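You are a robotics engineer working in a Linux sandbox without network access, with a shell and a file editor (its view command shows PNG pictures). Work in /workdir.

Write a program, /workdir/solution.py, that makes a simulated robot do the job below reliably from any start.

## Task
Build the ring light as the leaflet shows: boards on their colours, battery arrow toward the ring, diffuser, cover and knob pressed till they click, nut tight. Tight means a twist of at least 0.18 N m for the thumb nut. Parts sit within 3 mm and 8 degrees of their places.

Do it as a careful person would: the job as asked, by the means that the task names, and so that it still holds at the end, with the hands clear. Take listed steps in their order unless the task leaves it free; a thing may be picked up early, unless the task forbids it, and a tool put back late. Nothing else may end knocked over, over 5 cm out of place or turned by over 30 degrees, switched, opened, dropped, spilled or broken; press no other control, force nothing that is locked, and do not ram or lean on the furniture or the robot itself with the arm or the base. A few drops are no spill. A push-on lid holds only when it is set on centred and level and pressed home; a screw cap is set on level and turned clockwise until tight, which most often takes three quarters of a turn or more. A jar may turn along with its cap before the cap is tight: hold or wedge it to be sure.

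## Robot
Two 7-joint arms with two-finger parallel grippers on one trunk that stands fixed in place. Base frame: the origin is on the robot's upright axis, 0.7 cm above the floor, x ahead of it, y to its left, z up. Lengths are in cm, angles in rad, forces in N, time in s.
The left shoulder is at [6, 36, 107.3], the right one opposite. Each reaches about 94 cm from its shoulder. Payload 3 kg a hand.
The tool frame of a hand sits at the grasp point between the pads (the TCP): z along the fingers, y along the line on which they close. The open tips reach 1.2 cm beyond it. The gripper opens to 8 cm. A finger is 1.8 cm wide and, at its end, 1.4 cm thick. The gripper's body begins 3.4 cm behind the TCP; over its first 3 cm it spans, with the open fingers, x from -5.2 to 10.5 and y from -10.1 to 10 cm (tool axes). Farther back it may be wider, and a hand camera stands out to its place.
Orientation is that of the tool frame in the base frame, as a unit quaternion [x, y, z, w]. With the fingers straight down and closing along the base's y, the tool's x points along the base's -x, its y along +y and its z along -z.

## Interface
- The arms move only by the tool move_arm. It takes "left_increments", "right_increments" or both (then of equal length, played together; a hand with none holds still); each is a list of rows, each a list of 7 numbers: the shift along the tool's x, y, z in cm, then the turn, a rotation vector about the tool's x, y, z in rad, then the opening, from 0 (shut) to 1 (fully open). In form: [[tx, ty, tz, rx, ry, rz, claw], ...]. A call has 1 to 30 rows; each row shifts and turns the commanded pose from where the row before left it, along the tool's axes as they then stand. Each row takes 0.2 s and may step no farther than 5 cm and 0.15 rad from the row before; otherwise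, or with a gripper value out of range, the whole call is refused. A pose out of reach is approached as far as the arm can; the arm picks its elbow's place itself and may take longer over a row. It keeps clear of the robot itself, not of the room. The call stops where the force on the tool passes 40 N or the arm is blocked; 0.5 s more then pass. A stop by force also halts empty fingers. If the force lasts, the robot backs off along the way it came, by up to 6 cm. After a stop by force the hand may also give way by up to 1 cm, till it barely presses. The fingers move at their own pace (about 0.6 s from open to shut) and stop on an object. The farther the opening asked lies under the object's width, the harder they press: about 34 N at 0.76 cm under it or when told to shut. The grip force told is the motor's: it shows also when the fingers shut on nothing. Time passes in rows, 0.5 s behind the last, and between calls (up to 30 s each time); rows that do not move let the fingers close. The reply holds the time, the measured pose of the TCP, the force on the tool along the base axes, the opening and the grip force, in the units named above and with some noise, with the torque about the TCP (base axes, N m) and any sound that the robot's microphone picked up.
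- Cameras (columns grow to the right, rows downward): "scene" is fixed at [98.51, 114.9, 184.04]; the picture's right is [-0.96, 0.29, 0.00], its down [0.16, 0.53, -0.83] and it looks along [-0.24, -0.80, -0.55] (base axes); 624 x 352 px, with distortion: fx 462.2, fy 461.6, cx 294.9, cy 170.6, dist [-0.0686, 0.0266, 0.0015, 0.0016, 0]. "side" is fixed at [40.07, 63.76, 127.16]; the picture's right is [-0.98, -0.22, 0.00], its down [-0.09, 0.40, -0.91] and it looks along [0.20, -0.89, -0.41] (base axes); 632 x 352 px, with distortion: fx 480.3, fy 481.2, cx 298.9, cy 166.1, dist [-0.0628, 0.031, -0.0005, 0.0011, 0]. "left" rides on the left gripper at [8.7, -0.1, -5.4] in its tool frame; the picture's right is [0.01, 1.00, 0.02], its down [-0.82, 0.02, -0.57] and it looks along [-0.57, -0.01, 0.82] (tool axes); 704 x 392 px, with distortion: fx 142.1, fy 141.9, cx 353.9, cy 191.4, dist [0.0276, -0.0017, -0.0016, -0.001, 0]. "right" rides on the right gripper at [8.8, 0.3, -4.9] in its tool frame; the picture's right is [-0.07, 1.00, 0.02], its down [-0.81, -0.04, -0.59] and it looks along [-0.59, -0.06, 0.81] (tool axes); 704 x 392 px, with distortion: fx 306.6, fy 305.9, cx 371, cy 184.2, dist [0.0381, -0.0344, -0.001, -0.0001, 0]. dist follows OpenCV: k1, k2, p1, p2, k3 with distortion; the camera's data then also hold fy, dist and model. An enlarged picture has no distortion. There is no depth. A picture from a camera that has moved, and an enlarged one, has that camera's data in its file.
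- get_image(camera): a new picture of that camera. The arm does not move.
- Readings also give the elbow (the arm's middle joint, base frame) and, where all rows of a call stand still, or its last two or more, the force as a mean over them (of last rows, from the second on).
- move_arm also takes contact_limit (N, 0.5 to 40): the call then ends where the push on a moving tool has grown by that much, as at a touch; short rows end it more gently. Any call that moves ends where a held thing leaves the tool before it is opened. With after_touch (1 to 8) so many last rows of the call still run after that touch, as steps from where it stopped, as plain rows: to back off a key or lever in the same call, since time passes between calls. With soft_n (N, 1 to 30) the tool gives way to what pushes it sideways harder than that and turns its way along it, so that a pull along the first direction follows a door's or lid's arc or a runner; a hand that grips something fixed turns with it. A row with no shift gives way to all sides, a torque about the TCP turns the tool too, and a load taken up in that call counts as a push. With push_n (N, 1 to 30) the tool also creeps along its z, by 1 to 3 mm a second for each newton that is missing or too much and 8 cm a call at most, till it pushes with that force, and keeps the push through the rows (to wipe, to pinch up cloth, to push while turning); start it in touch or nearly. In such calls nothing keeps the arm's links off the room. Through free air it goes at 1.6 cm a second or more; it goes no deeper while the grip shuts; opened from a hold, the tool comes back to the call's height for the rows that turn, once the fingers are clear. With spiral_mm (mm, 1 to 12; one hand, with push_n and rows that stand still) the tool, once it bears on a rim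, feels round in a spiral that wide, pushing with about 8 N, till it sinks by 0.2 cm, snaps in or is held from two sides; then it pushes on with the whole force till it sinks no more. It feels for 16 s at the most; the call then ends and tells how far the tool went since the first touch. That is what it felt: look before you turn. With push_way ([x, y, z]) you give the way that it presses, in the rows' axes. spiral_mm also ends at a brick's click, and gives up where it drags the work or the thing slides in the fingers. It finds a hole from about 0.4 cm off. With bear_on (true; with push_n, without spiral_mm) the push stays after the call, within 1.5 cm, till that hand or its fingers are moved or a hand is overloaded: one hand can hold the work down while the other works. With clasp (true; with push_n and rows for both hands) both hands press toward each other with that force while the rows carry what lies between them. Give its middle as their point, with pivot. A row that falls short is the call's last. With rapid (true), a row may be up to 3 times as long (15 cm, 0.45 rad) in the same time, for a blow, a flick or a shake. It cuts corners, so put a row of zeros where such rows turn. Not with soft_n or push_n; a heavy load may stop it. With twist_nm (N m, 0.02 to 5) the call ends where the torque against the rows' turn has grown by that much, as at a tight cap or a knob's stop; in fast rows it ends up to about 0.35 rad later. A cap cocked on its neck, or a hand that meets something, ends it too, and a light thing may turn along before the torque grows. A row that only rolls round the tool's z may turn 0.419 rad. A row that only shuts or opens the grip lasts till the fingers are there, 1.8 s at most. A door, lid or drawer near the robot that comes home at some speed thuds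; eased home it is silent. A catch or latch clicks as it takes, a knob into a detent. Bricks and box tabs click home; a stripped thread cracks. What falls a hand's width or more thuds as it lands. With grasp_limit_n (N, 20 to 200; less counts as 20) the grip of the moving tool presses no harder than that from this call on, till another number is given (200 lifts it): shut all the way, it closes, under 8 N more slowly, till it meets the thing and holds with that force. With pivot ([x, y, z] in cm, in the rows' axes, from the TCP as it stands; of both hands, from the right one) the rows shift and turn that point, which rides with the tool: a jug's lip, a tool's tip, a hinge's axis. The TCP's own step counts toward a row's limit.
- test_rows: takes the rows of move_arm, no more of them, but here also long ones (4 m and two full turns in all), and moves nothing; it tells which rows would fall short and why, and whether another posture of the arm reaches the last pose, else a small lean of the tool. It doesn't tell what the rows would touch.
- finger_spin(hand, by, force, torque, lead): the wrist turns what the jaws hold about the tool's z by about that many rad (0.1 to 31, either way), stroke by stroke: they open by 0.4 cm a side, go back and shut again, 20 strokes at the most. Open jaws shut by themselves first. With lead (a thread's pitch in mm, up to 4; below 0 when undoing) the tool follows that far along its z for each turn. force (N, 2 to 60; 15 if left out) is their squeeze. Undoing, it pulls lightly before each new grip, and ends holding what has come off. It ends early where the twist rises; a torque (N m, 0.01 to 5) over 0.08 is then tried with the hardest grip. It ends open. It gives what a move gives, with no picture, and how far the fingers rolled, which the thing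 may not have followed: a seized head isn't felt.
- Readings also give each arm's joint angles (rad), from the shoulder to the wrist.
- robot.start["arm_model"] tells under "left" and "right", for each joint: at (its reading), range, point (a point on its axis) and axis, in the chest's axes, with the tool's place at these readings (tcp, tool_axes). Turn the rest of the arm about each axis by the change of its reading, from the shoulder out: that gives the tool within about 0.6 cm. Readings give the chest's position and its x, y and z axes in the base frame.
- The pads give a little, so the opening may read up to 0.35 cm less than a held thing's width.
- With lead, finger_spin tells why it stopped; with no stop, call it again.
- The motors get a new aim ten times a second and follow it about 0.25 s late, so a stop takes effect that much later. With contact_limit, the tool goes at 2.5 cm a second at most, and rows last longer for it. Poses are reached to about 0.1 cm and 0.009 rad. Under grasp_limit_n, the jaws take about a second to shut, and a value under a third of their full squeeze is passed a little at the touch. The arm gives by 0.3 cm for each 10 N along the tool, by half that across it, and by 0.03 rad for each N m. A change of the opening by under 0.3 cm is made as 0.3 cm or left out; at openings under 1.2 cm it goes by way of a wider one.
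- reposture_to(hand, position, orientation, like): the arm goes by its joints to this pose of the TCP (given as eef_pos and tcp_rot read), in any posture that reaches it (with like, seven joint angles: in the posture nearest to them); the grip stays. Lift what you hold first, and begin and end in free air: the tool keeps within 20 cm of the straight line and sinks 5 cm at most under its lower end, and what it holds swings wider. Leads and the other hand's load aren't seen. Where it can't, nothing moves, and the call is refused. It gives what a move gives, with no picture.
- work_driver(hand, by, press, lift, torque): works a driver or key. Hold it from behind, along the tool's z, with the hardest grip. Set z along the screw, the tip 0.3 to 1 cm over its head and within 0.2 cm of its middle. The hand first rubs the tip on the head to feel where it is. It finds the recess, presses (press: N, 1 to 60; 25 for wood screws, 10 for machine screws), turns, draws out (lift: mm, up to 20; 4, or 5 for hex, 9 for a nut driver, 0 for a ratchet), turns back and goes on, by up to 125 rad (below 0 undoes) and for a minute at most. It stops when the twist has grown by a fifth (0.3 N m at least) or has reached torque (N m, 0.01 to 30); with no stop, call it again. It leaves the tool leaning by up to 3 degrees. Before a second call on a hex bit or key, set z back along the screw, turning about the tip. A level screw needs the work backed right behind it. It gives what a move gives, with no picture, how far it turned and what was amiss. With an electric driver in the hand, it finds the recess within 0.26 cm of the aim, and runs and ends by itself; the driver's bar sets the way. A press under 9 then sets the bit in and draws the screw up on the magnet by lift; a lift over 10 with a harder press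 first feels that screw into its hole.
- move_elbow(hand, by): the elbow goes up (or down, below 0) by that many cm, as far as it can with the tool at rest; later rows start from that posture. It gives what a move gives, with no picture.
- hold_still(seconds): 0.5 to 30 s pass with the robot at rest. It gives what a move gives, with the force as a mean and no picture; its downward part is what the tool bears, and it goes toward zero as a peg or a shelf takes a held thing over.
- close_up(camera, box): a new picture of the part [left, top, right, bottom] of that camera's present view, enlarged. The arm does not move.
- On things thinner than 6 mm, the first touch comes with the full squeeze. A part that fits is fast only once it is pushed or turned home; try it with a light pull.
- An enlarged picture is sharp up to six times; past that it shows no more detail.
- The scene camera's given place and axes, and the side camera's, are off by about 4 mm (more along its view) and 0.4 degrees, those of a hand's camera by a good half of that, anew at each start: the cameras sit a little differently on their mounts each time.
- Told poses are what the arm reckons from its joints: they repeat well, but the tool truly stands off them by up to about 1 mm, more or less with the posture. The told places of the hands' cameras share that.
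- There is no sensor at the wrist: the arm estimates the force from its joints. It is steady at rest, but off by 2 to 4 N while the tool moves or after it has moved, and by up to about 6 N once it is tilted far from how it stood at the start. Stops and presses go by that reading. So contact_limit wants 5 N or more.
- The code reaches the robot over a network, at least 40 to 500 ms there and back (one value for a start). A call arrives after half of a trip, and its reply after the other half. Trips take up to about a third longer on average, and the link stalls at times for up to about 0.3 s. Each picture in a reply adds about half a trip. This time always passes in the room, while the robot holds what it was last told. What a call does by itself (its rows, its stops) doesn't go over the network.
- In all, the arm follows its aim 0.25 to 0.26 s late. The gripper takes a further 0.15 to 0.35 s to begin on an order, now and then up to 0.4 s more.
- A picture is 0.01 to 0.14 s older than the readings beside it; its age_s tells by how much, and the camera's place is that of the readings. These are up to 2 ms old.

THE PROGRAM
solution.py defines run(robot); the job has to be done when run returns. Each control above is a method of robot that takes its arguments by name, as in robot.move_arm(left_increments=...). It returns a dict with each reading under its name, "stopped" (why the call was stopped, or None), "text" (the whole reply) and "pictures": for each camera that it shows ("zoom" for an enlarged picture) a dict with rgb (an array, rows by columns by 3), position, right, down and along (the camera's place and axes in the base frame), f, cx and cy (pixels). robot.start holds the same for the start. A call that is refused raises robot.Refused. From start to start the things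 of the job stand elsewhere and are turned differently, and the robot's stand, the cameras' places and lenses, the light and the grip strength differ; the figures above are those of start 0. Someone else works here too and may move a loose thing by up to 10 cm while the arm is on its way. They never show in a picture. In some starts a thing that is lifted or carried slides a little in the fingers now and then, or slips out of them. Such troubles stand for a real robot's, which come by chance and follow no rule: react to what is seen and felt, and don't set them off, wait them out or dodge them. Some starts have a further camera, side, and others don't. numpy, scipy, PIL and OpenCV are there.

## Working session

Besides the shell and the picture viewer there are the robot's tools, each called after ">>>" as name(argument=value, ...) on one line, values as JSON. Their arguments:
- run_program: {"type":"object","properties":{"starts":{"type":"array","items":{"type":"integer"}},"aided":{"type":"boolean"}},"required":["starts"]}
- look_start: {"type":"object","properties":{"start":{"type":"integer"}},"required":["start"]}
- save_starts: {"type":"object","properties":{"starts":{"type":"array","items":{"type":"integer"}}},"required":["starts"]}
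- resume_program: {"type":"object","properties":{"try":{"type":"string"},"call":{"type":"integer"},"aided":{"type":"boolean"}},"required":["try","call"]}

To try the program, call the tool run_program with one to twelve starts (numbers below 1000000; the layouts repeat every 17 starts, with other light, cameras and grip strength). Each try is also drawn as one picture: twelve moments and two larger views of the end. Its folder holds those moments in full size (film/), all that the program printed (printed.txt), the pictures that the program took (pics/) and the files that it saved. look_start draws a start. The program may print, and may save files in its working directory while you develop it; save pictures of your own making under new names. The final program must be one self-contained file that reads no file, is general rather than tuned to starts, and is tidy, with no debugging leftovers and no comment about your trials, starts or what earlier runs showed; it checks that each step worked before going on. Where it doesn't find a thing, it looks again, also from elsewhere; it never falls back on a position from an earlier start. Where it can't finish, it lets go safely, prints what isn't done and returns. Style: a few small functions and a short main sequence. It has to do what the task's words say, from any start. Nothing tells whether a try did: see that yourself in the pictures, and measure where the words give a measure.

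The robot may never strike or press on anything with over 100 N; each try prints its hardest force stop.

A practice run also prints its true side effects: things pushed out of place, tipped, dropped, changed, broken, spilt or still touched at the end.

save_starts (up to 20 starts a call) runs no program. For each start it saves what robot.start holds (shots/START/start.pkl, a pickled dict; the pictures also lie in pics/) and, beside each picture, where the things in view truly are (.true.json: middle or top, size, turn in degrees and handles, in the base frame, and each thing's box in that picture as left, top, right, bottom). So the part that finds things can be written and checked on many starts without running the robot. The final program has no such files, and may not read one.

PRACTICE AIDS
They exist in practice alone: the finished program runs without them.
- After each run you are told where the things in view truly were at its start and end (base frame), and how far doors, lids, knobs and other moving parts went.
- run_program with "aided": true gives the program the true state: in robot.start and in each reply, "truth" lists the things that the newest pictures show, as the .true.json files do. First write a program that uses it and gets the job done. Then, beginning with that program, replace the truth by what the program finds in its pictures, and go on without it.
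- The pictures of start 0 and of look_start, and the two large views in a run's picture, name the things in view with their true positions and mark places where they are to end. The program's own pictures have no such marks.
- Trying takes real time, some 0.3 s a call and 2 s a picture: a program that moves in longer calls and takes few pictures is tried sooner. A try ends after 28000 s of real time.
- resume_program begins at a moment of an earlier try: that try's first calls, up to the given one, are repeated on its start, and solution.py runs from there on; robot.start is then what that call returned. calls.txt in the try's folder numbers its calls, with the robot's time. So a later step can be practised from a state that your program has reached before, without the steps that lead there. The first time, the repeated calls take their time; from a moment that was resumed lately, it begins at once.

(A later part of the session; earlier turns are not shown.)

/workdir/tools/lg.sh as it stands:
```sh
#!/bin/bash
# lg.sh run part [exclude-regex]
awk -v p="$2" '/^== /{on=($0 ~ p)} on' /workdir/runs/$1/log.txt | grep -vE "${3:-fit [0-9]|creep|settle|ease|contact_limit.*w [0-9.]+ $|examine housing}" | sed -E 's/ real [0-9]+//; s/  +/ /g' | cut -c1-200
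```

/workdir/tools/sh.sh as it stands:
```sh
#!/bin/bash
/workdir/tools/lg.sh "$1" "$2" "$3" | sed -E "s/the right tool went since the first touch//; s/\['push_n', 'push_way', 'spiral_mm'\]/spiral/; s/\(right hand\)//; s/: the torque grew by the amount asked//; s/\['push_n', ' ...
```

View /tmp/m.png

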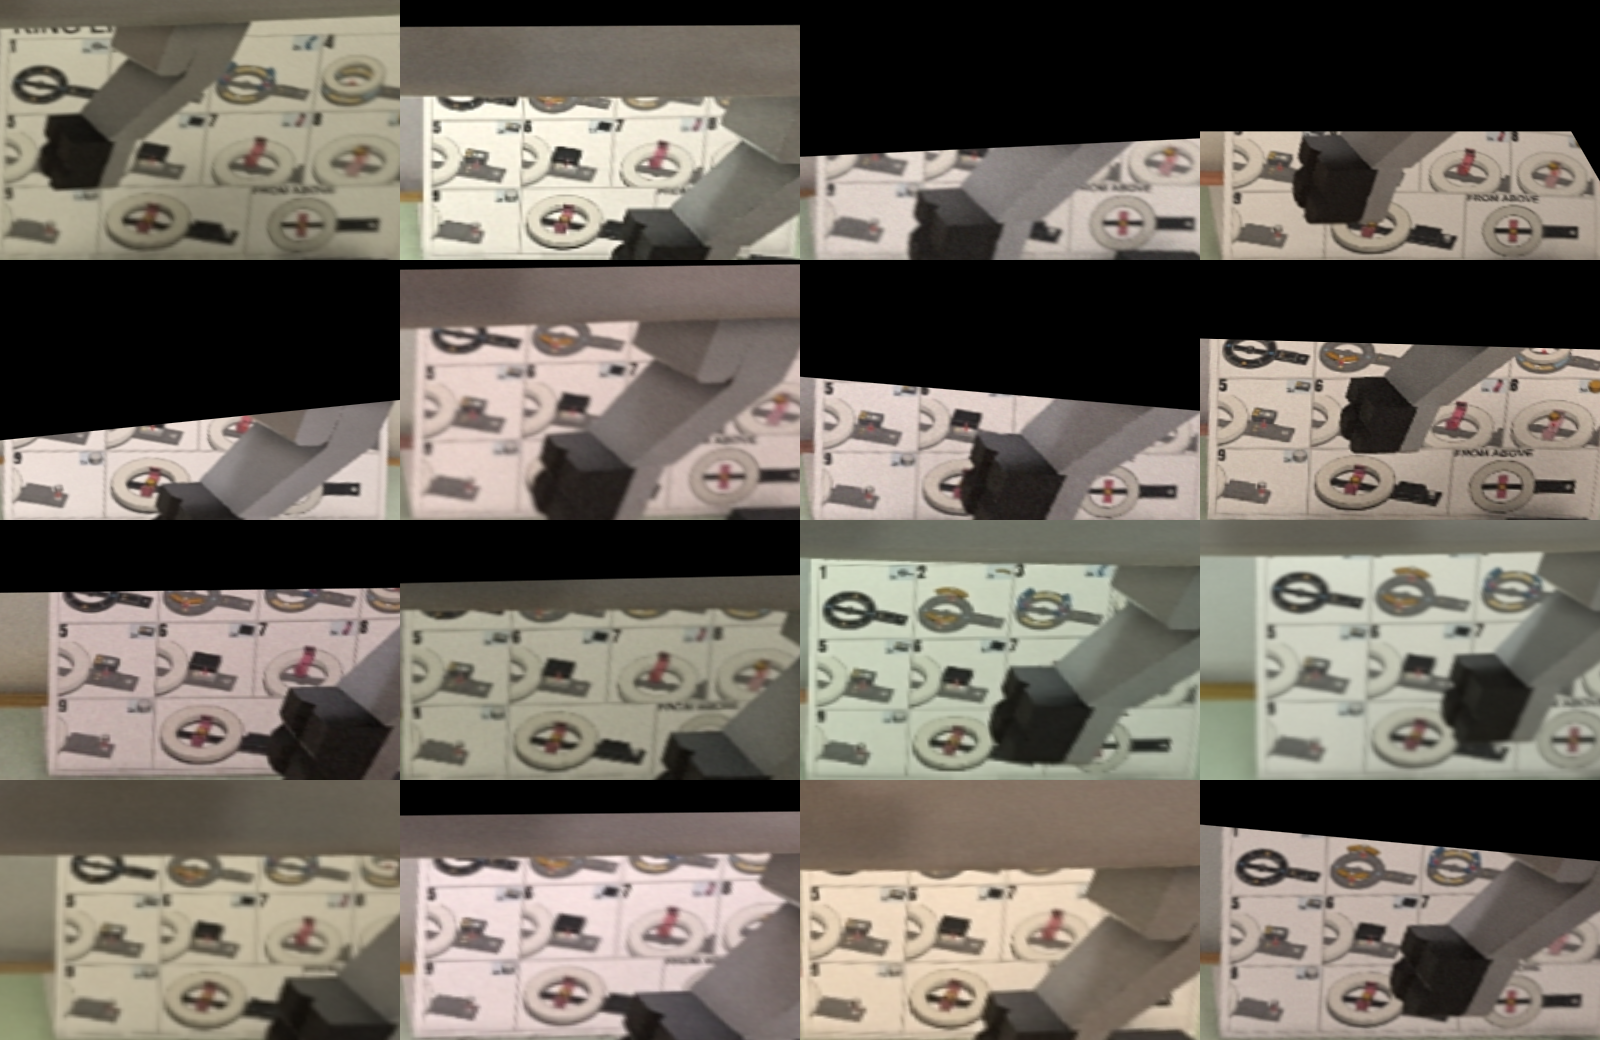

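>>> run_program(starts=[201,198,194,306,307,308,309,310,311,312], aided=true)

```text
start 201: the program ran to its end; ended at 1596 s after 995 calls; force stops 0; side effects: none; picture: runs/026_start201/film.png
truly, at the start (base frame, cm): ring light housing middle [73.5, -21.3, 77.5], turned -82.0 degrees; yellow light board middle [85.9, -51.4, 76.7], turned -86.0 degrees; blue light board middle [78.7, -51.5, 76.7], turned 92.0 degrees; yellow light board middle [62.5, -54.4, 76.7], turned 93.0 degrees; blue light board middle [69.3, -55.0, 76.7], turned -92.0 degrees; battery pack middle [61.3, -40.3, 76.9], turned -36.0 degrees; phone cradle middle [59.8, -6.7, 77.8], turned 77.0 degrees; battery cover middle [83.8, -33.4, 77.1], turned -85.0 degrees; diffuser ring middle [74.6, 10.4, 77.0], turned -2.0 degrees; thumb nut middle [61.6, -28.5, 76.6], turned -115.0 degrees; dimmer knob middle [84.7, -40.7, 76.7], turned -43.0 degrees; pair of orange shorts middle [68.1, 44.3, 94.9], its own corners (two of the hem, then the upper outer ends) [[63.9, 45.2, 91.7], [64.7, 33.3, 91.7], [75.5, 32.6, 92.0], [77.7, 46.7, 91.8]], the middle of its top edge [70.5, 36.6, 91.7], 18% lying open
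truly, at the end (base frame, cm): ring light housing middle [73.7, -21.3, 77.5], turned -77.0 degrees; yellow light board middle [79.3, -14.1, 77.7], turned -77.0 degrees; blue light board middle [73.9, -22.5, 77.7], turned -167.0 degrees; yellow light board middle [65.5, -17.1, 77.7], turned 103.0 degrees; blue light board middle [70.9, -8.8, 77.7], turned 13.0 degrees; battery pack middle [75.6, -29.6, 77.9], turned -78.0 degrees; phone cradle middle [72.4, -15.6, 79.1], turned 103.0 degrees; battery cover middle [75.5, -29.5, 78.0], turned -77.0 degrees; diffuser ring middle [72.4, -15.6, 77.9], turned -5.0 degrees; thumb nut middle [72.4, -15.6, 78.7], turned 37.0 degrees; dimmer knob middle [79.0, -37.7, 77.0], turned 13.0 degrees; pair of orange shorts middle [68.1, 44.3, 94.9], its own corners (two of the hem, then the upper outer ends) [[63.9, 45.2, 91.7], [64.7, 33.3, 91.7], [75.5, 32.6, 92.0], [77.7, 46.7, 91.8]], the middle of its top edge [70.5, 36.6, 91.7], 18% lying open
knob: stopped in row 13 (right hand): the held thing left the tool; the commanded pose is now the measured one
knob: the knob can't be reached where it lies
knob: the knob can't be reached where it lies
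knob: the knob can't be reached where it lies
knob: the knob can't be reached where it lies
knob: the knob can't be reached where it lies
knob: the knob can't be reached where it lies
knob: the knob can't be reached where it lies
knob: the knob can't be reached where it lies
knob: the knob can't be reached where it lies
Stopped: the knob could not be fitted. Not done: knob

start 198: the program ran to its end; ended at 1349 s after 961 calls; force stops 0; side effects: none; picture: runs/026_start198/film.png
truly, at the start (base frame, cm): ring light housing middle [73.7, -20.7, 77.0], turned -101.0 degrees; yellow light board middle [68.8, -53.8, 76.2], turned 93.0 degrees; blue light board middle [61.3, -53.6, 76.2], turned 96.0 degrees; yellow light board middle [76.7, -53.6, 76.2], turned 76.0 degrees; blue light board middle [85.0, -51.2, 76.2], turned 133.0 degrees; battery pack middle [62.4, -37.2, 76.4], turned -128.0 degrees; phone cradle middle [61.7, -1.9, 77.3], turned -15.0 degrees; battery cover middle [84.2, -35.7, 76.6], turned 96.0 degrees; diffuser ring middle [75.2, 10.4, 76.5], turned 137.0 degrees; thumb nut middle [62.6, -26.2, 76.1], turned 38.0 degrees; dimmer knob middle [83.5, -42.4, 76.2], turned -25.0 degrees; green backdrop board middle [82.4, -20.5, 75.0], turned -91.0 degrees; ring light leaflet middle [98.1, -20.6, 88.5], turned -91.0 degrees; pair of orange shorts middle [71.7, 44.3, 94.4], its own corners (two of the hem, then the upper outer ends) [[67.6, 45.4, 91.2], [67.8, 33.5, 91.2], [78.6, 32.3, 91.5], [81.4, 46.4, 91.3]], the middle of its top edge [73.8, 36.6, 91.2], 18% lying open
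truly, at the end (base frame, cm): ring light housing middle [73.7, -20.6, 77.0], turned -99.0 degrees; yellow light board middle [81.8, -15.5, 77.4], turned -96.0 degrees; blue light board middle [73.6, -21.8, 77.2], turned 172.0 degrees; yellow light board middle [67.9, -12.3, 77.5], turned 69.0 degrees; blue light board middle [75.7, -7.8, 77.2], turned -9.0 degrees; battery pack middle [72.5, -28.9, 77.4], turned -99.0 degrees; phone cradle middle [74.6, -14.7, 78.6], turned -94.0 degrees; battery cover middle [72.5, -28.9, 77.6], turned 81.0 degrees; diffuser ring middle [74.6, -14.7, 77.5], turned 131.0 degrees; thumb nut middle [74.6, -14.7, 78.2], turned -63.0 degrees; dimmer knob middle [71.6, -34.4, 77.5], turned 37.0 degrees; pair of orange shorts middle [71.7, 44.3, 94.4], its own corners (two of the hem, then the upper outer ends) [[67.6, 45.4, 91.2], [67.8, 33.5, 91.2], [78.6, 32.3, 91.5], [81.4, 46.4, 91.3]], the middle of its top edge [73.8, 36.6, 91.2], 18% lying open
The ring light is built.

start 194: the program ran to its end; ended at 1448 s after 983 calls; force stops 0; side effects: none; picture: runs/026_start194/film.png
truly, at the start (base frame, cm): ring light housing middle [75.3, -18.4, 77.9], turned -84.0 degrees; yellow light board middle [69.0, -47.8, 77.1], turned 76.0 degrees; blue light board middle [59.2, -49.2, 77.1], turned -99.0 degrees; yellow light board middle [83.9, -51.2, 77.1], turned 117.0 degrees; blue light board middle [76.2, -52.6, 77.1], turned -95.0 degrees; battery pack middle [64.8, -33.8, 77.3], turned -88.0 degrees; phone cradle middle [62.9, 0.0, 78.3], turned -42.0 degrees; battery cover middle [85.3, -31.8, 77.5], turned 88.0 degrees; diffuser ring middle [76.2, 12.2, 77.4], turned -132.0 degrees; thumb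 nut middle [62.8, -25.9, 77.0], turned 167.0 degrees; dimmer knob middle [82.4, -39.6, 77.1], turned 146.0 degrees
truly, at the end (base frame, cm): ring light housing middle [75.3, -18.5, 77.9], turned -84.0 degrees; yellow light board middle [66.5, -12.7, 78.2], turned 97.0 degrees; blue light board middle [73.6, -3.9, 78.2], turned 6.0 degrees; yellow light board middle [82.4, -10.9, 78.2], turned -83.0 degrees; blue light board middle [75.4, -19.8, 78.2], turned -173.0 degrees; battery pack middle [76.3, -28.0, 78.4], turned -84.0 degrees; phone cradle middle [74.5, -11.8, 79.8], turned -84.0 degrees; battery cover middle [76.3, -28.0, 78.6], turned 96.0 degrees; diffuser ring middle [74.5, -11.8, 78.5], turned -135.0 degrees; thumb nut middle [74.5, -11.8, 79.3], turned -2.0 degrees; dimmer knob middle [77.0, -34.2, 78.6], turned 131.0 degrees; pair of orange shorts middle [70.1, 45.5, 95.2], its own corners (two of the hem, then the upper outer ends) [[65.9, 46.5, 92.0], [66.3, 34.6, 92.0], [77.2, 33.6, 92.3], [79.7, 47.7, 92.1]], the middle of its top edge [72.3, 37.8, 92.0], 18% lying open
knob: the knob is no longer where it was
The ring light is built.

start 306: the program ran to its end; ended at 1301 s after 931 calls; force stops 0; side effects: none; picture: runs/026_start306/film.png
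truly, at the start (base frame, cm): ring light housing middle [70.3, -29.4, 76.4], turned -95.0 degrees; yellow light board middle [62.2, -57.7, 75.6], turned 82.0 degrees; blue light board middle [55.7, -55.7, 75.6], turned -120.0 degrees; yellow light board middle [79.7, -57.5, 75.6], turned 80.0 degrees; blue light board middle [69.2, -57.7, 75.6], turned 67.0 degrees; battery pack middle [54.9, -41.7, 75.8], turned 121.0 degrees; phone cradle middle [57.0, -11.2, 76.8], turned -169.0 degrees; battery cover middle [80.0, -40.5, 76.0], turned 85.0 degrees; diffuser ring middle [72.5, 0.8, 75.8], turned 27.0 degrees; thumb nut middle [54.7, -30.6, 75.5], turned -134.0 degrees; dimmer knob middle [77.7, -49.0, 75.5], turned -40.0 degrees; green backdrop board middle [78.3, -27.6, 74.2], turned -95.0 degrees
truly, at the end (base frame, cm): ring light housing middle [70.1, -29.5, 76.4], turned -95.0 degrees; yellow light board middle [78.6, -23.4, 76.6], turned -94.0 degrees; blue light board middle [70.1, -30.7, 76.6], turned 176.0 degrees; yellow light board middle [62.7, -22.1, 76.6], turned 85.0 degrees; blue light board middle [71.3, -15.0, 76.6], turned -5.0 degrees; battery pack middle [69.3, -39.0, 76.8], turned -95.0 degrees; phone cradle middle [70.7, -22.8, 78.2], turned 85.0 degrees; battery cover middle [69.3, -39.0, 77.0], turned 85.0 degrees; diffuser ring middle [70.7, -22.8, 76.9], turned 31.0 degrees; thumb nut middle [70.7, -22.8, 77.8], turned 98.0 degrees; dimmer knob middle [68.8, -45.2, 77.0], turned -14.0 degrees; pair of orange shorts middle [73.1, 37.9, 93.6], its own corners (two of the hem, then the upper outer ends) [[69.0, 39.4, 90.4], [68.2, 27.5, 90.5], [78.9, 25.4, 90.8], [82.9, 39.2, 90.6]], the middle of its top edge [74.5, 30.0, 90.5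], 18% lying open; green backdrop board middle [78.4, -27.5, 74.2], turned -95.0 degrees
The ring light is built.

start 307: the program ran to its end; ended at 1466 s after 994 calls; force stops 0; side effects: none; picture: runs/026_start307/film.png
truly, at the start (base frame, cm): ring light housing middle [73.9, -18.3, 76.6], turned -81.0 degrees; yellow light board middle [88.2, -46.5, 75.8], turned 59.0 degrees; blue light board middle [64.3, -50.4, 75.8], turned 98.0 degrees; yellow light board middle [80.9, -49.1, 75.8], turned 85.0 degrees; blue light board middle [72.7, -50.0, 75.8], turned 97.0 degrees; battery pack middle [64.5, -36.4, 76.0], turned 4.0 degrees; phone cradle middle [59.7, -1.2, 77.0], turned -42.0 degrees; battery cover middle [85.3, -29.5, 76.2], turned 77.0 degrees; diffuser ring middle [70.6, 15.7, 76.0], turned 95.0 degrees; thumb nut middle [59.1, -23.1, 75.7], turned -12.0 degrees; dimmer knob middle [89.7, -34.4, 75.7], turned -24.0 degrees
truly, at the end (base frame, cm): ring light housing middle [73.9, -18.2, 76.6], turned -81.0 degrees; yellow light board middle [80.5, -10.6, 76.8], turned -81.0 degrees; blue light board middle [71.5, -4.2, 76.8], turned 10.0 degrees; yellow light board middle [65.1, -13.1, 76.8], turned 100.0 degrees; blue light board middle [74.1, -19.5, 76.8], turned -170.0 degrees; battery pack middle [75.4, -27.4, 77.0], turned -81.0 degrees; phone cradle middle [72.8, -11.8, 78.4], turned -80.0 degrees; battery cover middle [75.4, -27.4, 77.2], turned 99.0 degrees; diffuser ring middle [72.8, -11.8, 77.1], turned 87.0 degrees; thumb nut middle [72.8, -11.8, 78.0], turned -153.0 degrees; dimmer knob middle [76.4, -33.4, 77.2], turned 81.0 degrees; pair of orange shorts middle [65.3, 49.1, 93.9],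 its own corners (two of the hem, then the upper outer ends) [[61.0, 49.7, 90.7], [62.5, 37.9, 90.7], [73.4, 37.8, 91.0], [74.7, 52.1, 90.8]], the middle of its top edge [68.1, 41.6, 90.7], 18% lying open
blue board: the blue board is no longer where it was
The ring light is built.

start 308: the program ran to its end; ended at 1492 s after 979 calls; force stops 0; side effects: none; picture: runs/026_start308/film.png
truly, at the start (base frame, cm): ring light housing middle [72.5, -24.4, 76.4], turned -100.0 degrees; yellow light board middle [67.4, -51.8, 75.5], turned -113.0 degrees; blue light board middle [58.5, -51.1, 75.5], turned 81.0 degrees; yellow light board middle [73.7, -53.3, 75.5], turned 73.0 degrees; blue light board middle [82.4, -53.0, 75.5], turned 113.0 degrees; battery pack middle [59.7, -39.1, 75.7], turned -80.0 degrees; phone cradle middle [61.9, -4.1, 76.8], turned -149.0 degrees; battery cover middle [83.2, -35.3, 76.0], turned 84.0 degrees; diffuser ring middle [76.6, 7.1, 75.8], turned 16.0 degrees; thumb nut middle [60.7, -27.2, 75.4], turned 35.0 degrees; dimmer knob middle [81.3, -43.0, 75.5], turned 87.0 degrees; green backdrop board middle [81.3, -22.5, 74.2], turned -95.0 degrees; pair of orange shorts middle [74.0, 39.7, 93.6], its own corners (two of the hem, then the upper outer ends) [[70.0, 41.1, 90.4], [69.4, 29.1, 90.4], [80.2, 27.3, 90.7], [83.8, 41.1, 90.5]], the middle of its top edge [75.6, 31.8, 90.4], 18% lying open
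truly, at the end (base frame, cm): ring light housing middle [72.5, -24.6, 76.4], turned -98.0 degrees; yellow light board middle [65.6, -16.8, 76.6], turned 82.0 degrees; blue light board middle [72.3, -25.9, 76.6], turned 172.0 degrees; yellow light board middle [81.4, -19.0, 76.6], turned -98.0 degrees; blue light board middle [74.5, -10.0, 76.6], turned -8.0 degrees; battery pack middle [71.3, -34.1, 76.8], turned -98.0 degrees; phone cradle middle [73.4, -17.9, 78.2], turned -98.0 degrees; battery cover middle [71.2, -34.1, 77.0], turned 82.0 degrees; diffuser ring middle [73.5, -17.9, 76.9], turned 22.0 degrees; thumb nut middle [73.5, -17.9, 77.8], turned -173.0 degrees; dimmer knob middle [70.4, -40.3, 77.0], turned 110.0 degrees; pair of orange shorts middle [74.0, 39.7, 93.6], its own corners (two of the hem, then the upper outer ends) [[70.0, 41.1, 90.4], [69.4, 29.1, 90.4], [80.2, 27.3, 90.7], [83.8, 41.1, 90.5]], the middle of its top edge [75.6, 31.8, 90.4], 18% lying open
truly, parts that move: top sink unit drawer slides from 0 (shut) to 475 (open) mm: 0 at the start, 0 to 0 on the way, 0 at the end
yellow board: the yellow board has slipped
The ring light is built.

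start 309: the program ran to its end; ended at 1639 s after 924 calls; force stops 0; side effects: none; picture: runs/026_start309/film.png
truly, at the start (base frame, cm): ring light housing middle [71.3, -28.2, 76.2], turned -93.0 degrees; yellow light board middle [64.3, -57.2, 75.4], turned 92.0 degrees; blue light board middle [55.9, -54.7, 75.4], turned 107.0 degrees; yellow light board middle [82.5, -57.0, 75.4], turned -80.0 degrees; blue light board middle [71.4, -55.3, 75.4], turned 97.0 degrees; battery pack middle [57.2, -41.6, 75.6], turned 97.0 degrees; phone cradle middle [57.8, -8.6, 76.6], turned -149.0 degrees; battery cover middle [81.5, -38.7, 75.8], turned 87.0 degrees; diffuser ring middle [74.6, 4.1, 75.7], turned -64.0 degrees; thumb nut middle [55.9, -33.2, 75.3], turned -71.0 degrees; dimmer knob middle [82.7, -45.5, 75.3], turned -89.0 degrees; pair of orange shorts middle [71.7, 38.2, 93.4], its own corners (two of the hem, then the upper outer ends) [[67.6, 39.5, 90.2], [67.2, 27.6, 90.3], [78.0, 25.9, 90.6], [81.5, 39.8, 90.4]], the middle of its top edge [73.4, 30.4, 90.3], 18% lying open
truly, at the end (base frame, cm): ring light housing middle [71.4, -28.2, 76.2], turned -92.0 degrees; yellow light board middle [63.4, -21.1, 76.5], turned 87.0 degrees; blue light board middle [71.4, -29.6, 76.5], turned 178.0 degrees; yellow light board middle [79.7, -21.7, 76.5], turned -92.0 degrees; blue light board middle [72.0, -13.2, 76.5], turned -2.0 degrees; battery pack middle [71.0, -37.9, 76.7], turned -93.0 degrees; phone cradle middle [71.7, -21.4, 78.1], turned 88.0 degrees; battery cover middle [71.0, -37.9, 76.9], turned 88.0 degrees; diffuser ring middle [71.7, -21.4, 76.8], turned -61.0 degrees; thumb nut middle [71.7, -21.4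, 77.7], turned -8.0 degrees; dimmer knob middle [70.7, -44.3, 76.9], turned -47.0 degrees; pair of orange shorts middle [71.7, 38.2, 93.4], its own corners (two of the hem, then the upper outer ends) [[67.6, 39.5, 90.2], [67.2, 27.6, 90.3], [78.0, 25.9, 90.6], [81.5, 39.8, 90.4]], the middle of its top edge [73.4, 30.4, 90.3], 18% lying open; green backdrop board middle [79.3, -26.0, 74.0], turned -93.0 degrees
truly, parts that move: top sink unit drawer slides from 0 (shut) to 475 (open) mm: 0 at the start, 0 to 0 on the way, 0 at the end
The ring light is built.

start 310: the program ran to its end; ended at 2951 s after 1170 calls; force stops 1, the hardest at 49 N; side effects: none; picture: runs/026_start310/film.png
truly, at the start (base frame, cm): ring light housing middle [72.0, -26.3, 76.3], turned -85.0 degrees; yellow light board middle [65.6, -56.7, 75.6], turned 118.0 degrees; blue light board middle [58.3, -56.8, 75.6], turned -37.0 degrees; yellow light board middle [72.9, -57.0, 75.6], turned 92.0 degrees; blue light board middle [82.0, -57.3, 75.6], turned 79.0 degrees; battery pack middle [60.4, -42.8, 75.8], turned -153.0 degrees; phone cradle middle [60.1, -10.1, 76.7], turned 179.0 degrees; battery cover middle [81.9, -39.7, 76.0], turned 69.0 degrees; diffuser ring middle [74.1, 4.6, 75.8], turned -10.0 degrees; thumb nut middle [59.8, -32.6, 75.5], turned 180.0 degrees; dimmer knob middle [82.0, -47.3, 75.5], turned -103.0 degrees; pair of orange shorts middle [72.6, 40.2, 93.7], its own corners (two of the hem, then the upper outer ends) [[68.5, 41.4, 90.5], [68.4, 29.5, 90.5], [79.2, 28.0, 90.8], [82.4, 41.9, 90.6]], the middle of its top edge [74.5, 32.4, 90.5], 18% lying open
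truly, at the end (base frame, cm): ring light housing middle [72.1, -26.3, 76.3], turned -85.0 degrees; yellow light board middle [78.8, -19.8, 76.5], turned -86.0 degrees; blue light board middle [71.0, -13.0, 76.5], turned 4.0 degrees; yellow light board middle [64.4, -20.8, 76.5], turned 95.0 degrees; blue light board middle [72.2, -27.5, 76.5], turned -176.0 degrees; battery pack middle [67.8, -36.2, 76.5], turned -86.0 degrees; phone cradle middle [60.1, -10.1, 76.7], turned 179.0 degrees; battery cover middle [81.9, -39.7, 76.0], turned 69.0 degrees; diffuser ring middle [71.6, -20.2, 76.8], turned -6.0 degrees; thumb nut middle [59.8, -32.6, 75.5], turned 180.0 degrees; dimmer knob middle [82.0, -47.3, 75.5], turned -103.0 degrees; pair of orange shorts middle [72.6, 40.2, 93.7], its own corners (two of the hem, then the upper outer ends) [[68.5, 41.4, 90.5], [68.4, 29.5, 90.5], [79.2, 28.0, 90.8], [82.4, 41.9, 90.6]], the middle of its top edge [74.5, 32.4, 90.5], 18% lying open
battery: stopped in row 14 (right hand): the held thing left the tool; the commanded pose is now the measured one
battery: the battery is not to be seen
battery: the battery is not to be seen
battery: the battery is not to be seen
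battery: the battery is not to be seen
battery: the battery is not to be seen
battery: the battery is not to be seen
battery: the battery is not to be seen
battery: the battery is not to be seen
battery: the battery is not to be seen
Stopped: the battery could not be fitted. Not done: battery, cover, cradle, nut, knob

start 311: the program ran to its end; ended at 1845 s after 1045 calls; force stops 0; side effects: none; picture: runs/026_start311/film.png
truly, at the start (base frame, cm): ring light housing middle [70.4, -27.7, 76.4], turned -91.0 degrees; yellow light board middle [64.7, -56.7, 75.7], turned -85.0 degrees; blue light board middle [54.4, -55.4, 75.7], turned 76.0 degrees; yellow light board middle [71.9, -55.5, 75.7], turned -80.0 degrees; blue light board middle [79.4, -55.8, 75.7], turned -54.0 degrees; battery pack middle [59.3, -39.1, 75.8], turned -132.0 degrees; phone cradle middle [60.0, -5.2, 76.7], turned -153.0 degrees; battery cover middle [80.9, -38.2, 76.0], turned 86.0 degrees; diffuser ring middle [72.9, 7.2, 75.9], turned -100.0 degrees; thumb nut middle [56.8, -28.6, 75.6], turned -74.0 degrees; dimmer knob middle [81.3, -45.7, 75.6], turned 72.0 degrees
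truly, at the end (base frame, cm): ring light housing middle [70.6, -27.6, 76.4], turned -89.0 degrees; yellow light board middle [63.5, -22.0, 76.6], turned 91.0 degrees; blue light board middle [70.6, -28.7, 76.6], turned -178.0 degrees; yellow light board middle [77.3, -21.6, 76.6], turned -89.0 degrees; blue light board middle [70.2, -14.9, 76.6], turned 2.0 degrees; battery pack middle [70.8, -36.0, 76.8], turned -89.0 degrees; phone cradle middle [70.4, -21.8, 78.0], turned 91.0 degrees; battery cover middle [70.8, -35.9, 77.0], turned 91.0 degrees; diffuser ring middle [70.4, -21.8, 76.8], turned -104.0 degrees; thumb nut middle [70.4, -21.8, 77.6], turned 115.0 degrees; dimmer knob middle [70.9, -41.4, 76.9], turned 139.0 degrees; pair of orange shorts middle [72.3, 40.0, 93.8], its own corners (two of the hem, then the upper outer ends) [[68.2, 41.3, 90.6], [67.9, 29.3, 90.6], [78.6, 27.7, 90.9], [82.0, 41.6, 90.7]], the middle of its top edge [74.0, 32.2, 90.6], 18% lying open; green backdrop board middle [79.2, -24.6, 74.4], turned -94.0 degrees
truly, parts that move: top sink unit drawer slides from 0 (shut) to 475 (open) mm: 0 at the start, 0 to 0 on the way, 0 at the end
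yellow board: stopped in row 2 (right hand): the held thing left the tool; the commanded pose is now the measured one
The ring light is built.

start 312: the program ran to its end; ended at 1364 s after 1017 calls; force stops 0; side effects: none; picture: runs/026_start312/film.png
truly, at the start (base frame, cm): ring light housing middle [76.5, -15.4, 77.9], turned -97.0 degrees; yellow light board middle [88.7, -46.8, 77.1], turned 126.0 degrees; blue light board middle [73.3, -48.0, 77.1], turned -97.0 degrees; yellow light board middle [79.8, -46.5, 77.1], turned 92.0 degrees; blue light board middle [63.8, -48.5, 77.1], turned 61.0 degrees; battery pack middle [66.7, -29.5, 77.3], turned -19.0 degrees; phone cradle middle [61.5, 3.1, 78.2], turned -31.0 degrees; battery cover middle [84.3, -27.1, 77.5], turned 73.0 degrees; diffuser ring middle [75.0, 14.6, 77.3], turned 75.0 degrees; thumb nut middle [64.9, -21.8, 77.0], turned -86.0 degrees; dimmer knob middle [86.6, -34.3, 77.1], turned 121.0 degrees
truly, at the end (base frame, cm): ring light housing middle [77.3, -15.7, 77.9], turned -87.0 degrees; yellow light board middle [69.7, -10.0, 78.1], turned 93.0 degrees; blue light board middle [76.6, -2.2, 78.1], turned 3.0 degrees; yellow light board middle [84.3, -9.2, 78.1], turned -87.0 degrees; blue light board middle [77.4, -16.9, 78.1], turned -177.0 degrees; battery pack middle [77.9, -24.4, 78.3], turned -87.0 degrees; phone cradle middle [76.9, -9.6, 79.6], turned -87.0 degrees; battery cover middle [77.8, -24.4, 78.5], turned 93.0 degrees; diffuser ring middle [77.0, -9.6, 78.3], turned 78.0 degrees; thumb nut middle [77.0, -9.6, 79.1], turned 169.0 degrees; dimmer knob middle [78.1, -30.1, 78.4], turned -160.0 degrees; pair of orange shorts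 middle [66.9, 48.4, 95.2], its own corners (two of the hem, then the upper outer ends) [[62.6, 49.1, 92.0], [64.0, 37.2, 92.0], [74.9, 37.0, 92.3], [76.4, 51.3, 92.1]], the middle of its top edge [69.7, 40.8, 92.0], 18% lying open
The ring light is built.
```

```bash
cd /workdir && cp solution.py out/solution_026.py; tools/sh.sh 026_start198 "board|diffuser" | head -90
```

```text
== yellow board
 ex yellow board True [75.77 -53.42 75.42 y165.9 t0.0]
 seat_taken None [0.55 -40.13 -1.00 y177.2 t0.0]
 pick yellow board pitch -0 w 1.68 open 2.88 h 1.71 twist -45 stretch 63.8
 picked w 1.60 F 32
 set_in twist -76 stretch 56.9
 bear [8] 6 F [-1.1 -2.5 7.8] rel [-0.07 -0.02 0.02 y0.2 t0.1] 
 ex yellow board True [66.97 -13.45 76.30 y169.0 t0.1]
 seat_taken 1 [-0.00 0.05 -0.06 y0.2 t0.1]
== yellow board
 ex yellow board True [67.89 -53.88 75.42 y-177.2 t0.0]
 seat_taken None [-7.61 -42.22 -1.00 y-166.0 t0.0]
 pick yellow board pitch 22 w 1.68 open 2.88 h 1.96 twist -26 stretch 64.2
 picked w 1.60 F 32
 set_in twist 110 stretch 64.9
 bear [8] 7 F [-2.4 -1.6 7.3] rel [0.08 0.00 0.04 y0.1 t0.5] 
 ex yellow board True [82.61 -16.48 76.25 y-10.8 t0.3]
 seat_taken 0 [0.03 0.03 -0.12 y0.4 t0.3]
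== blue board
 ex blue board True [60.40 -53.67 75.42 y-174.5 t0.0]
 seat_taken None [35.06 -7.02 -1.00 y-73.3 t0.0]
 pick blue board pitch 22 w 1.68 open 2.88 h 1.96 twist -22 stretch 56.8
 picked w 1.60 F 32
 set_in twist 23 stretch 63.8
 bear [8] 6 F [-3.5 -1.7 7.4] rel [-0.05 0.02 -0.01 y-0.4 t0.2] 
 ex blue board True [73.32 -22.80 76.28 y-101.2 t0.2]
 seat_taken 0 [0.03 0.11 -0.08 y-0.0 t0.2]
== blue board
 ex blue board True [84.35 -51.89 75.42 y-136.8 t0.0]
 seat_taken None [-45.23 -17.69 -1.00 y144.4 t0.0]
 pick blue board pitch -18 w 1.68 open 2.88 h 1.93 twist 10 stretch 68.6
 picked w 1.60 F 32
 set_down [82.50 -52.50 75.42 y133.2 t0.0]
 bear [6] 5 F [-1.8 0.1 4.6] tcp [ 82.42 -52.5 77.4 ] tw -79 Mz 0.09 w 1.60 
 ex blue board True [82.61 -52.68 75.42 y133.3 t0.0]
 seat_taken None [-46.39 -16.07 -1.00 y54.5 t0.0]
 pick blue board pitch -0 w 1.68 open 2.88 h 1.71 twist 101 stretch 70.2
 picked w 1.60 F 32
 set_in twist 11 stretch 67.7
 bear [8] 6 F [-3.6 1. 7. ] rel [0.08 -0.00 -0.04 y0.1 t0.2] 
 ex blue board True [76.38 -6.97 76.23 y78.1 t0.2]
 seat_taken 0 [-0.05 0.01 -0.13 y0.3 t0.2]
== diffuser
 ex diffuser True [75.23 10.34 75.42 y10.0 t0.0]
 seat_taken None [-26.26 -5.12 -1.00 y112.2 t0.0]
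 pick diffuser pitch -0 w 3.93 open 5.13 h 1.67 twist 35 stretch 67.3
 picked w 3.85 F 32
 set_in twist 45 stretch 55.9
 bear [8] 7 F [-1.4 -1.5 8.2] rel [0.06 -0.11 0.19 y-0.2 t0.5] 
 ex diffuser True [74.71 -14.70 76.39 y2.6 t0.3]
 seat_taken 0 [-0.01 -0.05 0.03 y104.9 t0.3]
 press
 bear [12] 4 F [-1.3 -0.4 11.2] tcp [ 75.49 -11.41 79.66] tw 13 Mz 0.09 w 7.95 
 bear [18] 3 F [-5.1 -1.9 17.6] tcp [ 75.53 -11.43 79.62] tw 13 Mz 0.03 w 7.95 
 bear [24] 2 F [-5.1 -3.1 22.7] tcp [ 75.53 -11.43 79.61] tw 13 Mz 0.03 w 7.95 
 bear [29] 2 F [-7.9 -4.1 28. ] tcp [ 75.53 -11.43 79.6 ] tw 13 Mz 0.03 w 7.95 
 move 1 F [-7.3 -4.9 31. ] tcp [ 75.51 -11.39 79.54] tw 13 Mz 0.00 w 7.95 heard: snap
 bear [33] 3 F [-5.7 -3. 32.1] tcp [ 75.51 -11.39 79.54] tw 13 Mz -0.03 w 7.95 
 move 1 F [-0.3 -0.4 3.4] tcp [ 75.29 -11.47 79.69] tw 13 Mz 0.15 w 7.95 heard: pop
 pressed 
```

```bash
cd /workdir && cat tools/truths.py; cat tools/lg.sh; cat tools/seats.py
```

```text
import json,glob
def things(st):
    T={}
    for f in glob.glob(f'/workdir/shots/{st}/pics/*.true.json'):
        t=json.load(open(f))
        for x in t['things']:
            if 'size' in x: T[(x['name'],tuple(x['centre']))]=x
    return list(T.values())
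if __name__=='__main__':
  for st in (0,17,34,51,1003,3,20,37):
    T=things(st); o=[]
    for n in ('housing','yellow','blue','pack','cover','knob','leaflet'):
        for x in T:
            if n in x['name']: o.append('%s %.0f,%.0f/%d'%(n[:3],*x['centre'][:2],x['yaw'])+(' s%.2f z%.1f'%(x['size'][1]/21.2,x['foot_top_z'][0]) if n=='housing' else str(x['size']) if n=='leaflet' else ''))
    print(st,' '.join(o))
#!/bin/bash
# lg.sh run part [exclude-regex]
awk -v p="$2" '/^== /{on=($0 ~ p)} on' /workdir/runs/$1/log.txt | grep -vE "${3:-fit [0-9]|creep|settle|ease|contact_limit.*w [0-9.]+ $|examine housing}" | sed -E 's/ real [0-9]+//; s/  +/ /g' | cut -c1-200
import sys,glob,re,collections
D=collections.defaultdict(list)
for r in sys.argv[1:]:
  for f in sorted(glob.glob('/workdir/runs/%s_start*/log.txt'%r)):
    part=None
    for l in open(f):
        if l.startswith('== '): part=l.split(' call')[0].split()[-1]
        m=re.match(r'  seat_taken (\S+) \[(\S+) (\S+) (\S+) y(\S+) t([\d.]+)',l)
        if m:
            x,y,z,a,t=map(float,m.groups()[1:])
            if abs(x)+abs(y)<1.2: D[part].append((f.split('start')[1].split('/')[0],m[1],x,y,z,a,t))
import numpy as np
for p,v in D.items():
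    A=np.array([e[2:] for e in v]); A[:,3]=(A[:,3]+90)%180-90
    print(p,len(v),'mean',np.median(A,0).round(2),'sd',A.std(0).round(2))
    for e in v:
        if e[1]=='None' or np.hypot(e[2],e[3])>.15 or abs(e[4]-np.median(A[:,2]))>.13 or e[6]>1.2: print('    ',e)
```

```bash
cd /workdir && grep -c "heard: pop" runs/02*/log.txt | grep -v ":0"; grep -ho "heard: [a-z, ]*" runs/02*/log.txt | sort | uniq -c; awk '/^== /{n++} n>=4 && n<=6' runs/026_start198/log.txt | grep -vE "settle|ease" | sed -E 's/ real [0-9]+//; s/  +/ /g' | cut -c1-150 | sed -n 18,85p
```

```text
runs/026_start198/log.txt:2
      2 heard: pop
    133 heard: snap
      4 heard: snap 
 fit 127 track v1 dof3 q0.93 n215 mm [ 0.1 -0.4 0. ] deg [-0. 0. -0.2]
 fit 128 track v1 dof3 q0.92 n217 mm [ 0.1 -0.4 0. ] deg [-0. 0. -0.2]
 fit 129 track v1 dof3 q0.92 n217 mm [-0. -0. 0.] deg [-0. 0. -0.]
 fit 130 pick v1 dof4 q0.94 n216 mm [ 0.7 -0. -0.4] deg [-0. -0.5 -0. ]
 picked w 1.60 F 32
 set_down [82.50 -52.50 75.42 y133.2 t0.0] call 215 t=333
 fit 131 check_grip v1 dof0 q0.83 n219 mm [0. 0. 0.] deg [ 0. 0. -0.]
 fit 132 check_grip v1 dof4 q0.86 n220 mm [0.1 0.1 0.1] deg [ 0. 0.4 -0. ]
 fit 133 check_grip v1 dof4 q0.86 n218 mm [0. 0.1 0.1] deg [ 0. 0.4 -0. ]
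 fit 134 check_grip v1 dof4 q0.86 n221 mm [0. 0.1 0.1] deg [ 0. 0.4 -0. ]
 bear [6] [] 5 F [-1.8 0.1 4.6] tcp [ 82.42 -52.5 77.4 ] tw -79 Mz 0.09 w 1.60 
 fit 135 examine v2 dof4 q0.79 n2229 mm [ 0.3 -0.3 -0.5] deg [-0. 0. -0.]
 examine housing [74.79 -14.94 75.42 y-101.2 t0.0] -> True [74.76 -14.97 75.42 y-101.2 t0.0] call 233 t=357
 fit 136 examine v2 dof4 q0.95 n629 mm [-1.3 0.2 -1.2] deg [-0. 0. -0.3]
 examine blue board [82.53 -52.57 75.40 y133.6 t0.3] -> True [82.61 -52.68 75.42 y133.3 t0.0] call 237 t=365
 seat_taken None [-46.39 -16.07 -1.00 y54.5 t0.0]
 pick blue board pitch -0 w 1.68 open 2.88 h 1.71 twist 101 stretch 70.2 call 237 t=365
 fit 137 track v1 dof3 q0.99 n296 mm [-1.6 -0.3 0. ] deg [-0. -0. 0.2]
 fit 138 track v1 dof3 q0.99 n297 mm [-1.6 -0.3 0. ] deg [-0. -0. 0.2]
 fit 139 track v1 dof3 q0.99 n297 mm [-1.6 -0.3 0. ] deg [-0. -0. 0.2]
 fit 140 track v1 dof3 q0.99 n296 mm [-0. 0. 0.] deg [-0. -0. 0.]
 fit 141 track v1 dof3 q0.97 n288 mm [0.2 0.3 0. ] deg [-0. -0. 0.]
 fit 142 track v1 dof3 q0.97 n287 mm [0.2 0.3 0. ] deg [-0. -0. 0.]
 fit 143 track v1 dof3 q0.97 n287 mm [0.2 0.3 0. ] deg [-0. -0. 0.]
 fit 144 track v2 dof3 q0.98 n585 mm [-0.1 -0.2 0. ] deg [ 0. -0. 0.]
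 move [] ['contact_limit'] 1 F [-0.2 -0.2 0.8] tcp [ 82.74 -52.83 77.02] tw 100 Mz 0.21 w 2.95 
 fit 145 track v1 dof3 q0.94 n217 mm [-0.4 0.2 0. ] deg [-0. -0. -0.1]
 fit 146 track v1 dof3 q0.94 n217 mm [-0.4 0.2 0. ] deg [-0. -0. -0.1]
 fit 147 track v1 dof3 q0.94 n217 mm [-0.4 0.2 0. ] deg [-0. -0. -0.1]
 fit 148 track v1 dof3 q0.94 n217 mm [-0. 0. 0.] deg [-0. -0. -0.]
 fit 149 pick v1 dof4 q0.94 n217 mm [ 0.3 0. -0.3] deg [ 0. -0.3 -0. ]
 picked w 1.60 F 32
 set_in twist 11 stretch 67.7 call 250 t=380
 fit 150 check_grip v1 dof0 q0.95 n217 mm [-0. -0. -0.] deg [-0. 0. 0.]
 fit 151 check_grip v1 dof4 q0.98 n218 mm [-0.1 -0.2 -0.1] deg [-0. 0. 0.]
 fit 152 check_grip v1 dof4 q0.98 n218 mm [-0.1 -0.2 -0.1] deg [-0. -0. 0.]
 fit 153 check_grip v1 dof4 q0.98 n218 mm [-0.1 -0.2 -0.1] deg [-0. -0. 0.]
 fit 154 track v1 dof3 q0.64 n360 mm [-1.6 -0.3 -0. ] deg [ 0. -0. -0.2]
 fit 155 track v1 dof3 q0.64 n357 mm [-1.6 -0.4 -0. ] deg [ 0. -0. -0.2]
 fit 156 track v1 dof3 q0.65 n357 mm [-1.6 -0.4 -0. ] deg [ 0. -0. -0.2]
 fit 157 track v1 dof3 q0.64 n356 mm [-0. -0. -0.] deg [ 0. -0. -0.]
 fit 158 check_grip v1 dof0 q0.94 n217 mm [-0. 0. -0.] deg [-0. -0. 0.]
 fit 159 check_grip v1 dof4 q0.97 n217 mm [-0.1 0. -0.1] deg [-0. 0.1 0. ]
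 fit 160 check_grip v1 dof4 q0.97 n217 mm [-0.1 0. -0.1] deg [-0. 0.1 0. ]
 fit 161 check_grip v1 dof4 q0.97 n217 mm [-0.1 0. -0.1] deg [-0. 0.1 0. ]
 fit 162 track v1 dof3 q0.56 n343 mm [-0.7 0.1 -0. ] deg [ 0. -0. 0.]
 fit 163 track v1 dof3 q0.56 n340 mm [-0.8 0.1 -0. ] deg [ 0. -0. 0.]
 fit 164 track v1 dof3 q0.56 n344 mm [-0.8 0.1 -0. ] deg [ 0. -0. 0.]
 fit 165 track v2 dof3 q0.59 n699 mm [ 0.5 -0.1 -0. ] deg [ 0. -0. -0.]
 bear [8] [] 6 F [-3.6 1. 7. ] rel [0.08 -0.00 -0.04 y0.1 t0.2] 
 fit 166 examine v2 dof4 q0.78 n2197 mm [-4.5 -0.9 -0.5] deg [-0. 0. -0.7]
 examine housing [74.72 -15.15 75.42 y-101.5 t0.0] -> True [74.72 -14.69 75.42 y-102.2 t0.0] call 281 t=418
 fit 167 examine v2 dof4 q0.86 n573 mm [ 3.3 -0.2 -0.9] deg [-0. 0. -0.6]
 examine blue board [76.30 -7.29 76.32 y78.7 t0.2] -> True [76.38 -6.97 76.23 y78.1 t0.2] call 285 t=425
 seat_taken 0 [-0.05 0.01 -0.13 y0.3 t0.2]
== diffuser call 285 t=425
 fit 168 examine v2 dof4 q0.77 n2186 mm [ 0. 0.1 -0.7] deg [0. 0. 0.]
 examine housing [74.72 -14.69 75.42 y-102.2 t0.0] -> True [74.74 -14.70 75.42 y-102.2 t0.0] call 289 t=433
 fit 169 examine v2 dof3 q0.95 n1080 mm [ 0.7 -0.2 -2.3] deg [ 0. -0. 0.]
 examine diffuser [75.16 10.34 75.55 y10.0 t0.0] -> True [75.23 10.34 75.42 y10.0 t0.0] call 293 t=440
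 seat_taken None [-26.26 -5.12 -1.00 y112.2 t0.0]
 pick diffuser pitch -0 w 3.93 open 5.13 h 1.67 twist 35 stretch 67.3 call 293 t=440
 fit 170 track v1 dof2 q0.90 n464 mm [ 0.4 -1.4 -0. ] deg [-0. 0. -0.]
 fit 171 track v1 dof2 q0.90 n463 mm [ 0.4 -1.5 -0. ] deg [-0. 0. -0.]
 fit 172 track v1 dof2 q0.90 n463 mm [ 0.4 -1.5 -0. ] deg [-0. 0. -0.]
 fit 173 track v1 dof2 q0.90 n463 mm [ 0. -0. -0.] deg [-0. 0. -0.]
 fit 174 track v1 dof2 q0.89 n374 mm [ 0. -1.1 -0. ] deg [-0. 0. -0.]
 fit 175 track v1 dof2 q0.89 n374 mm [ 0. -1.1 -0. ] deg [-0. 0. -0.]
```

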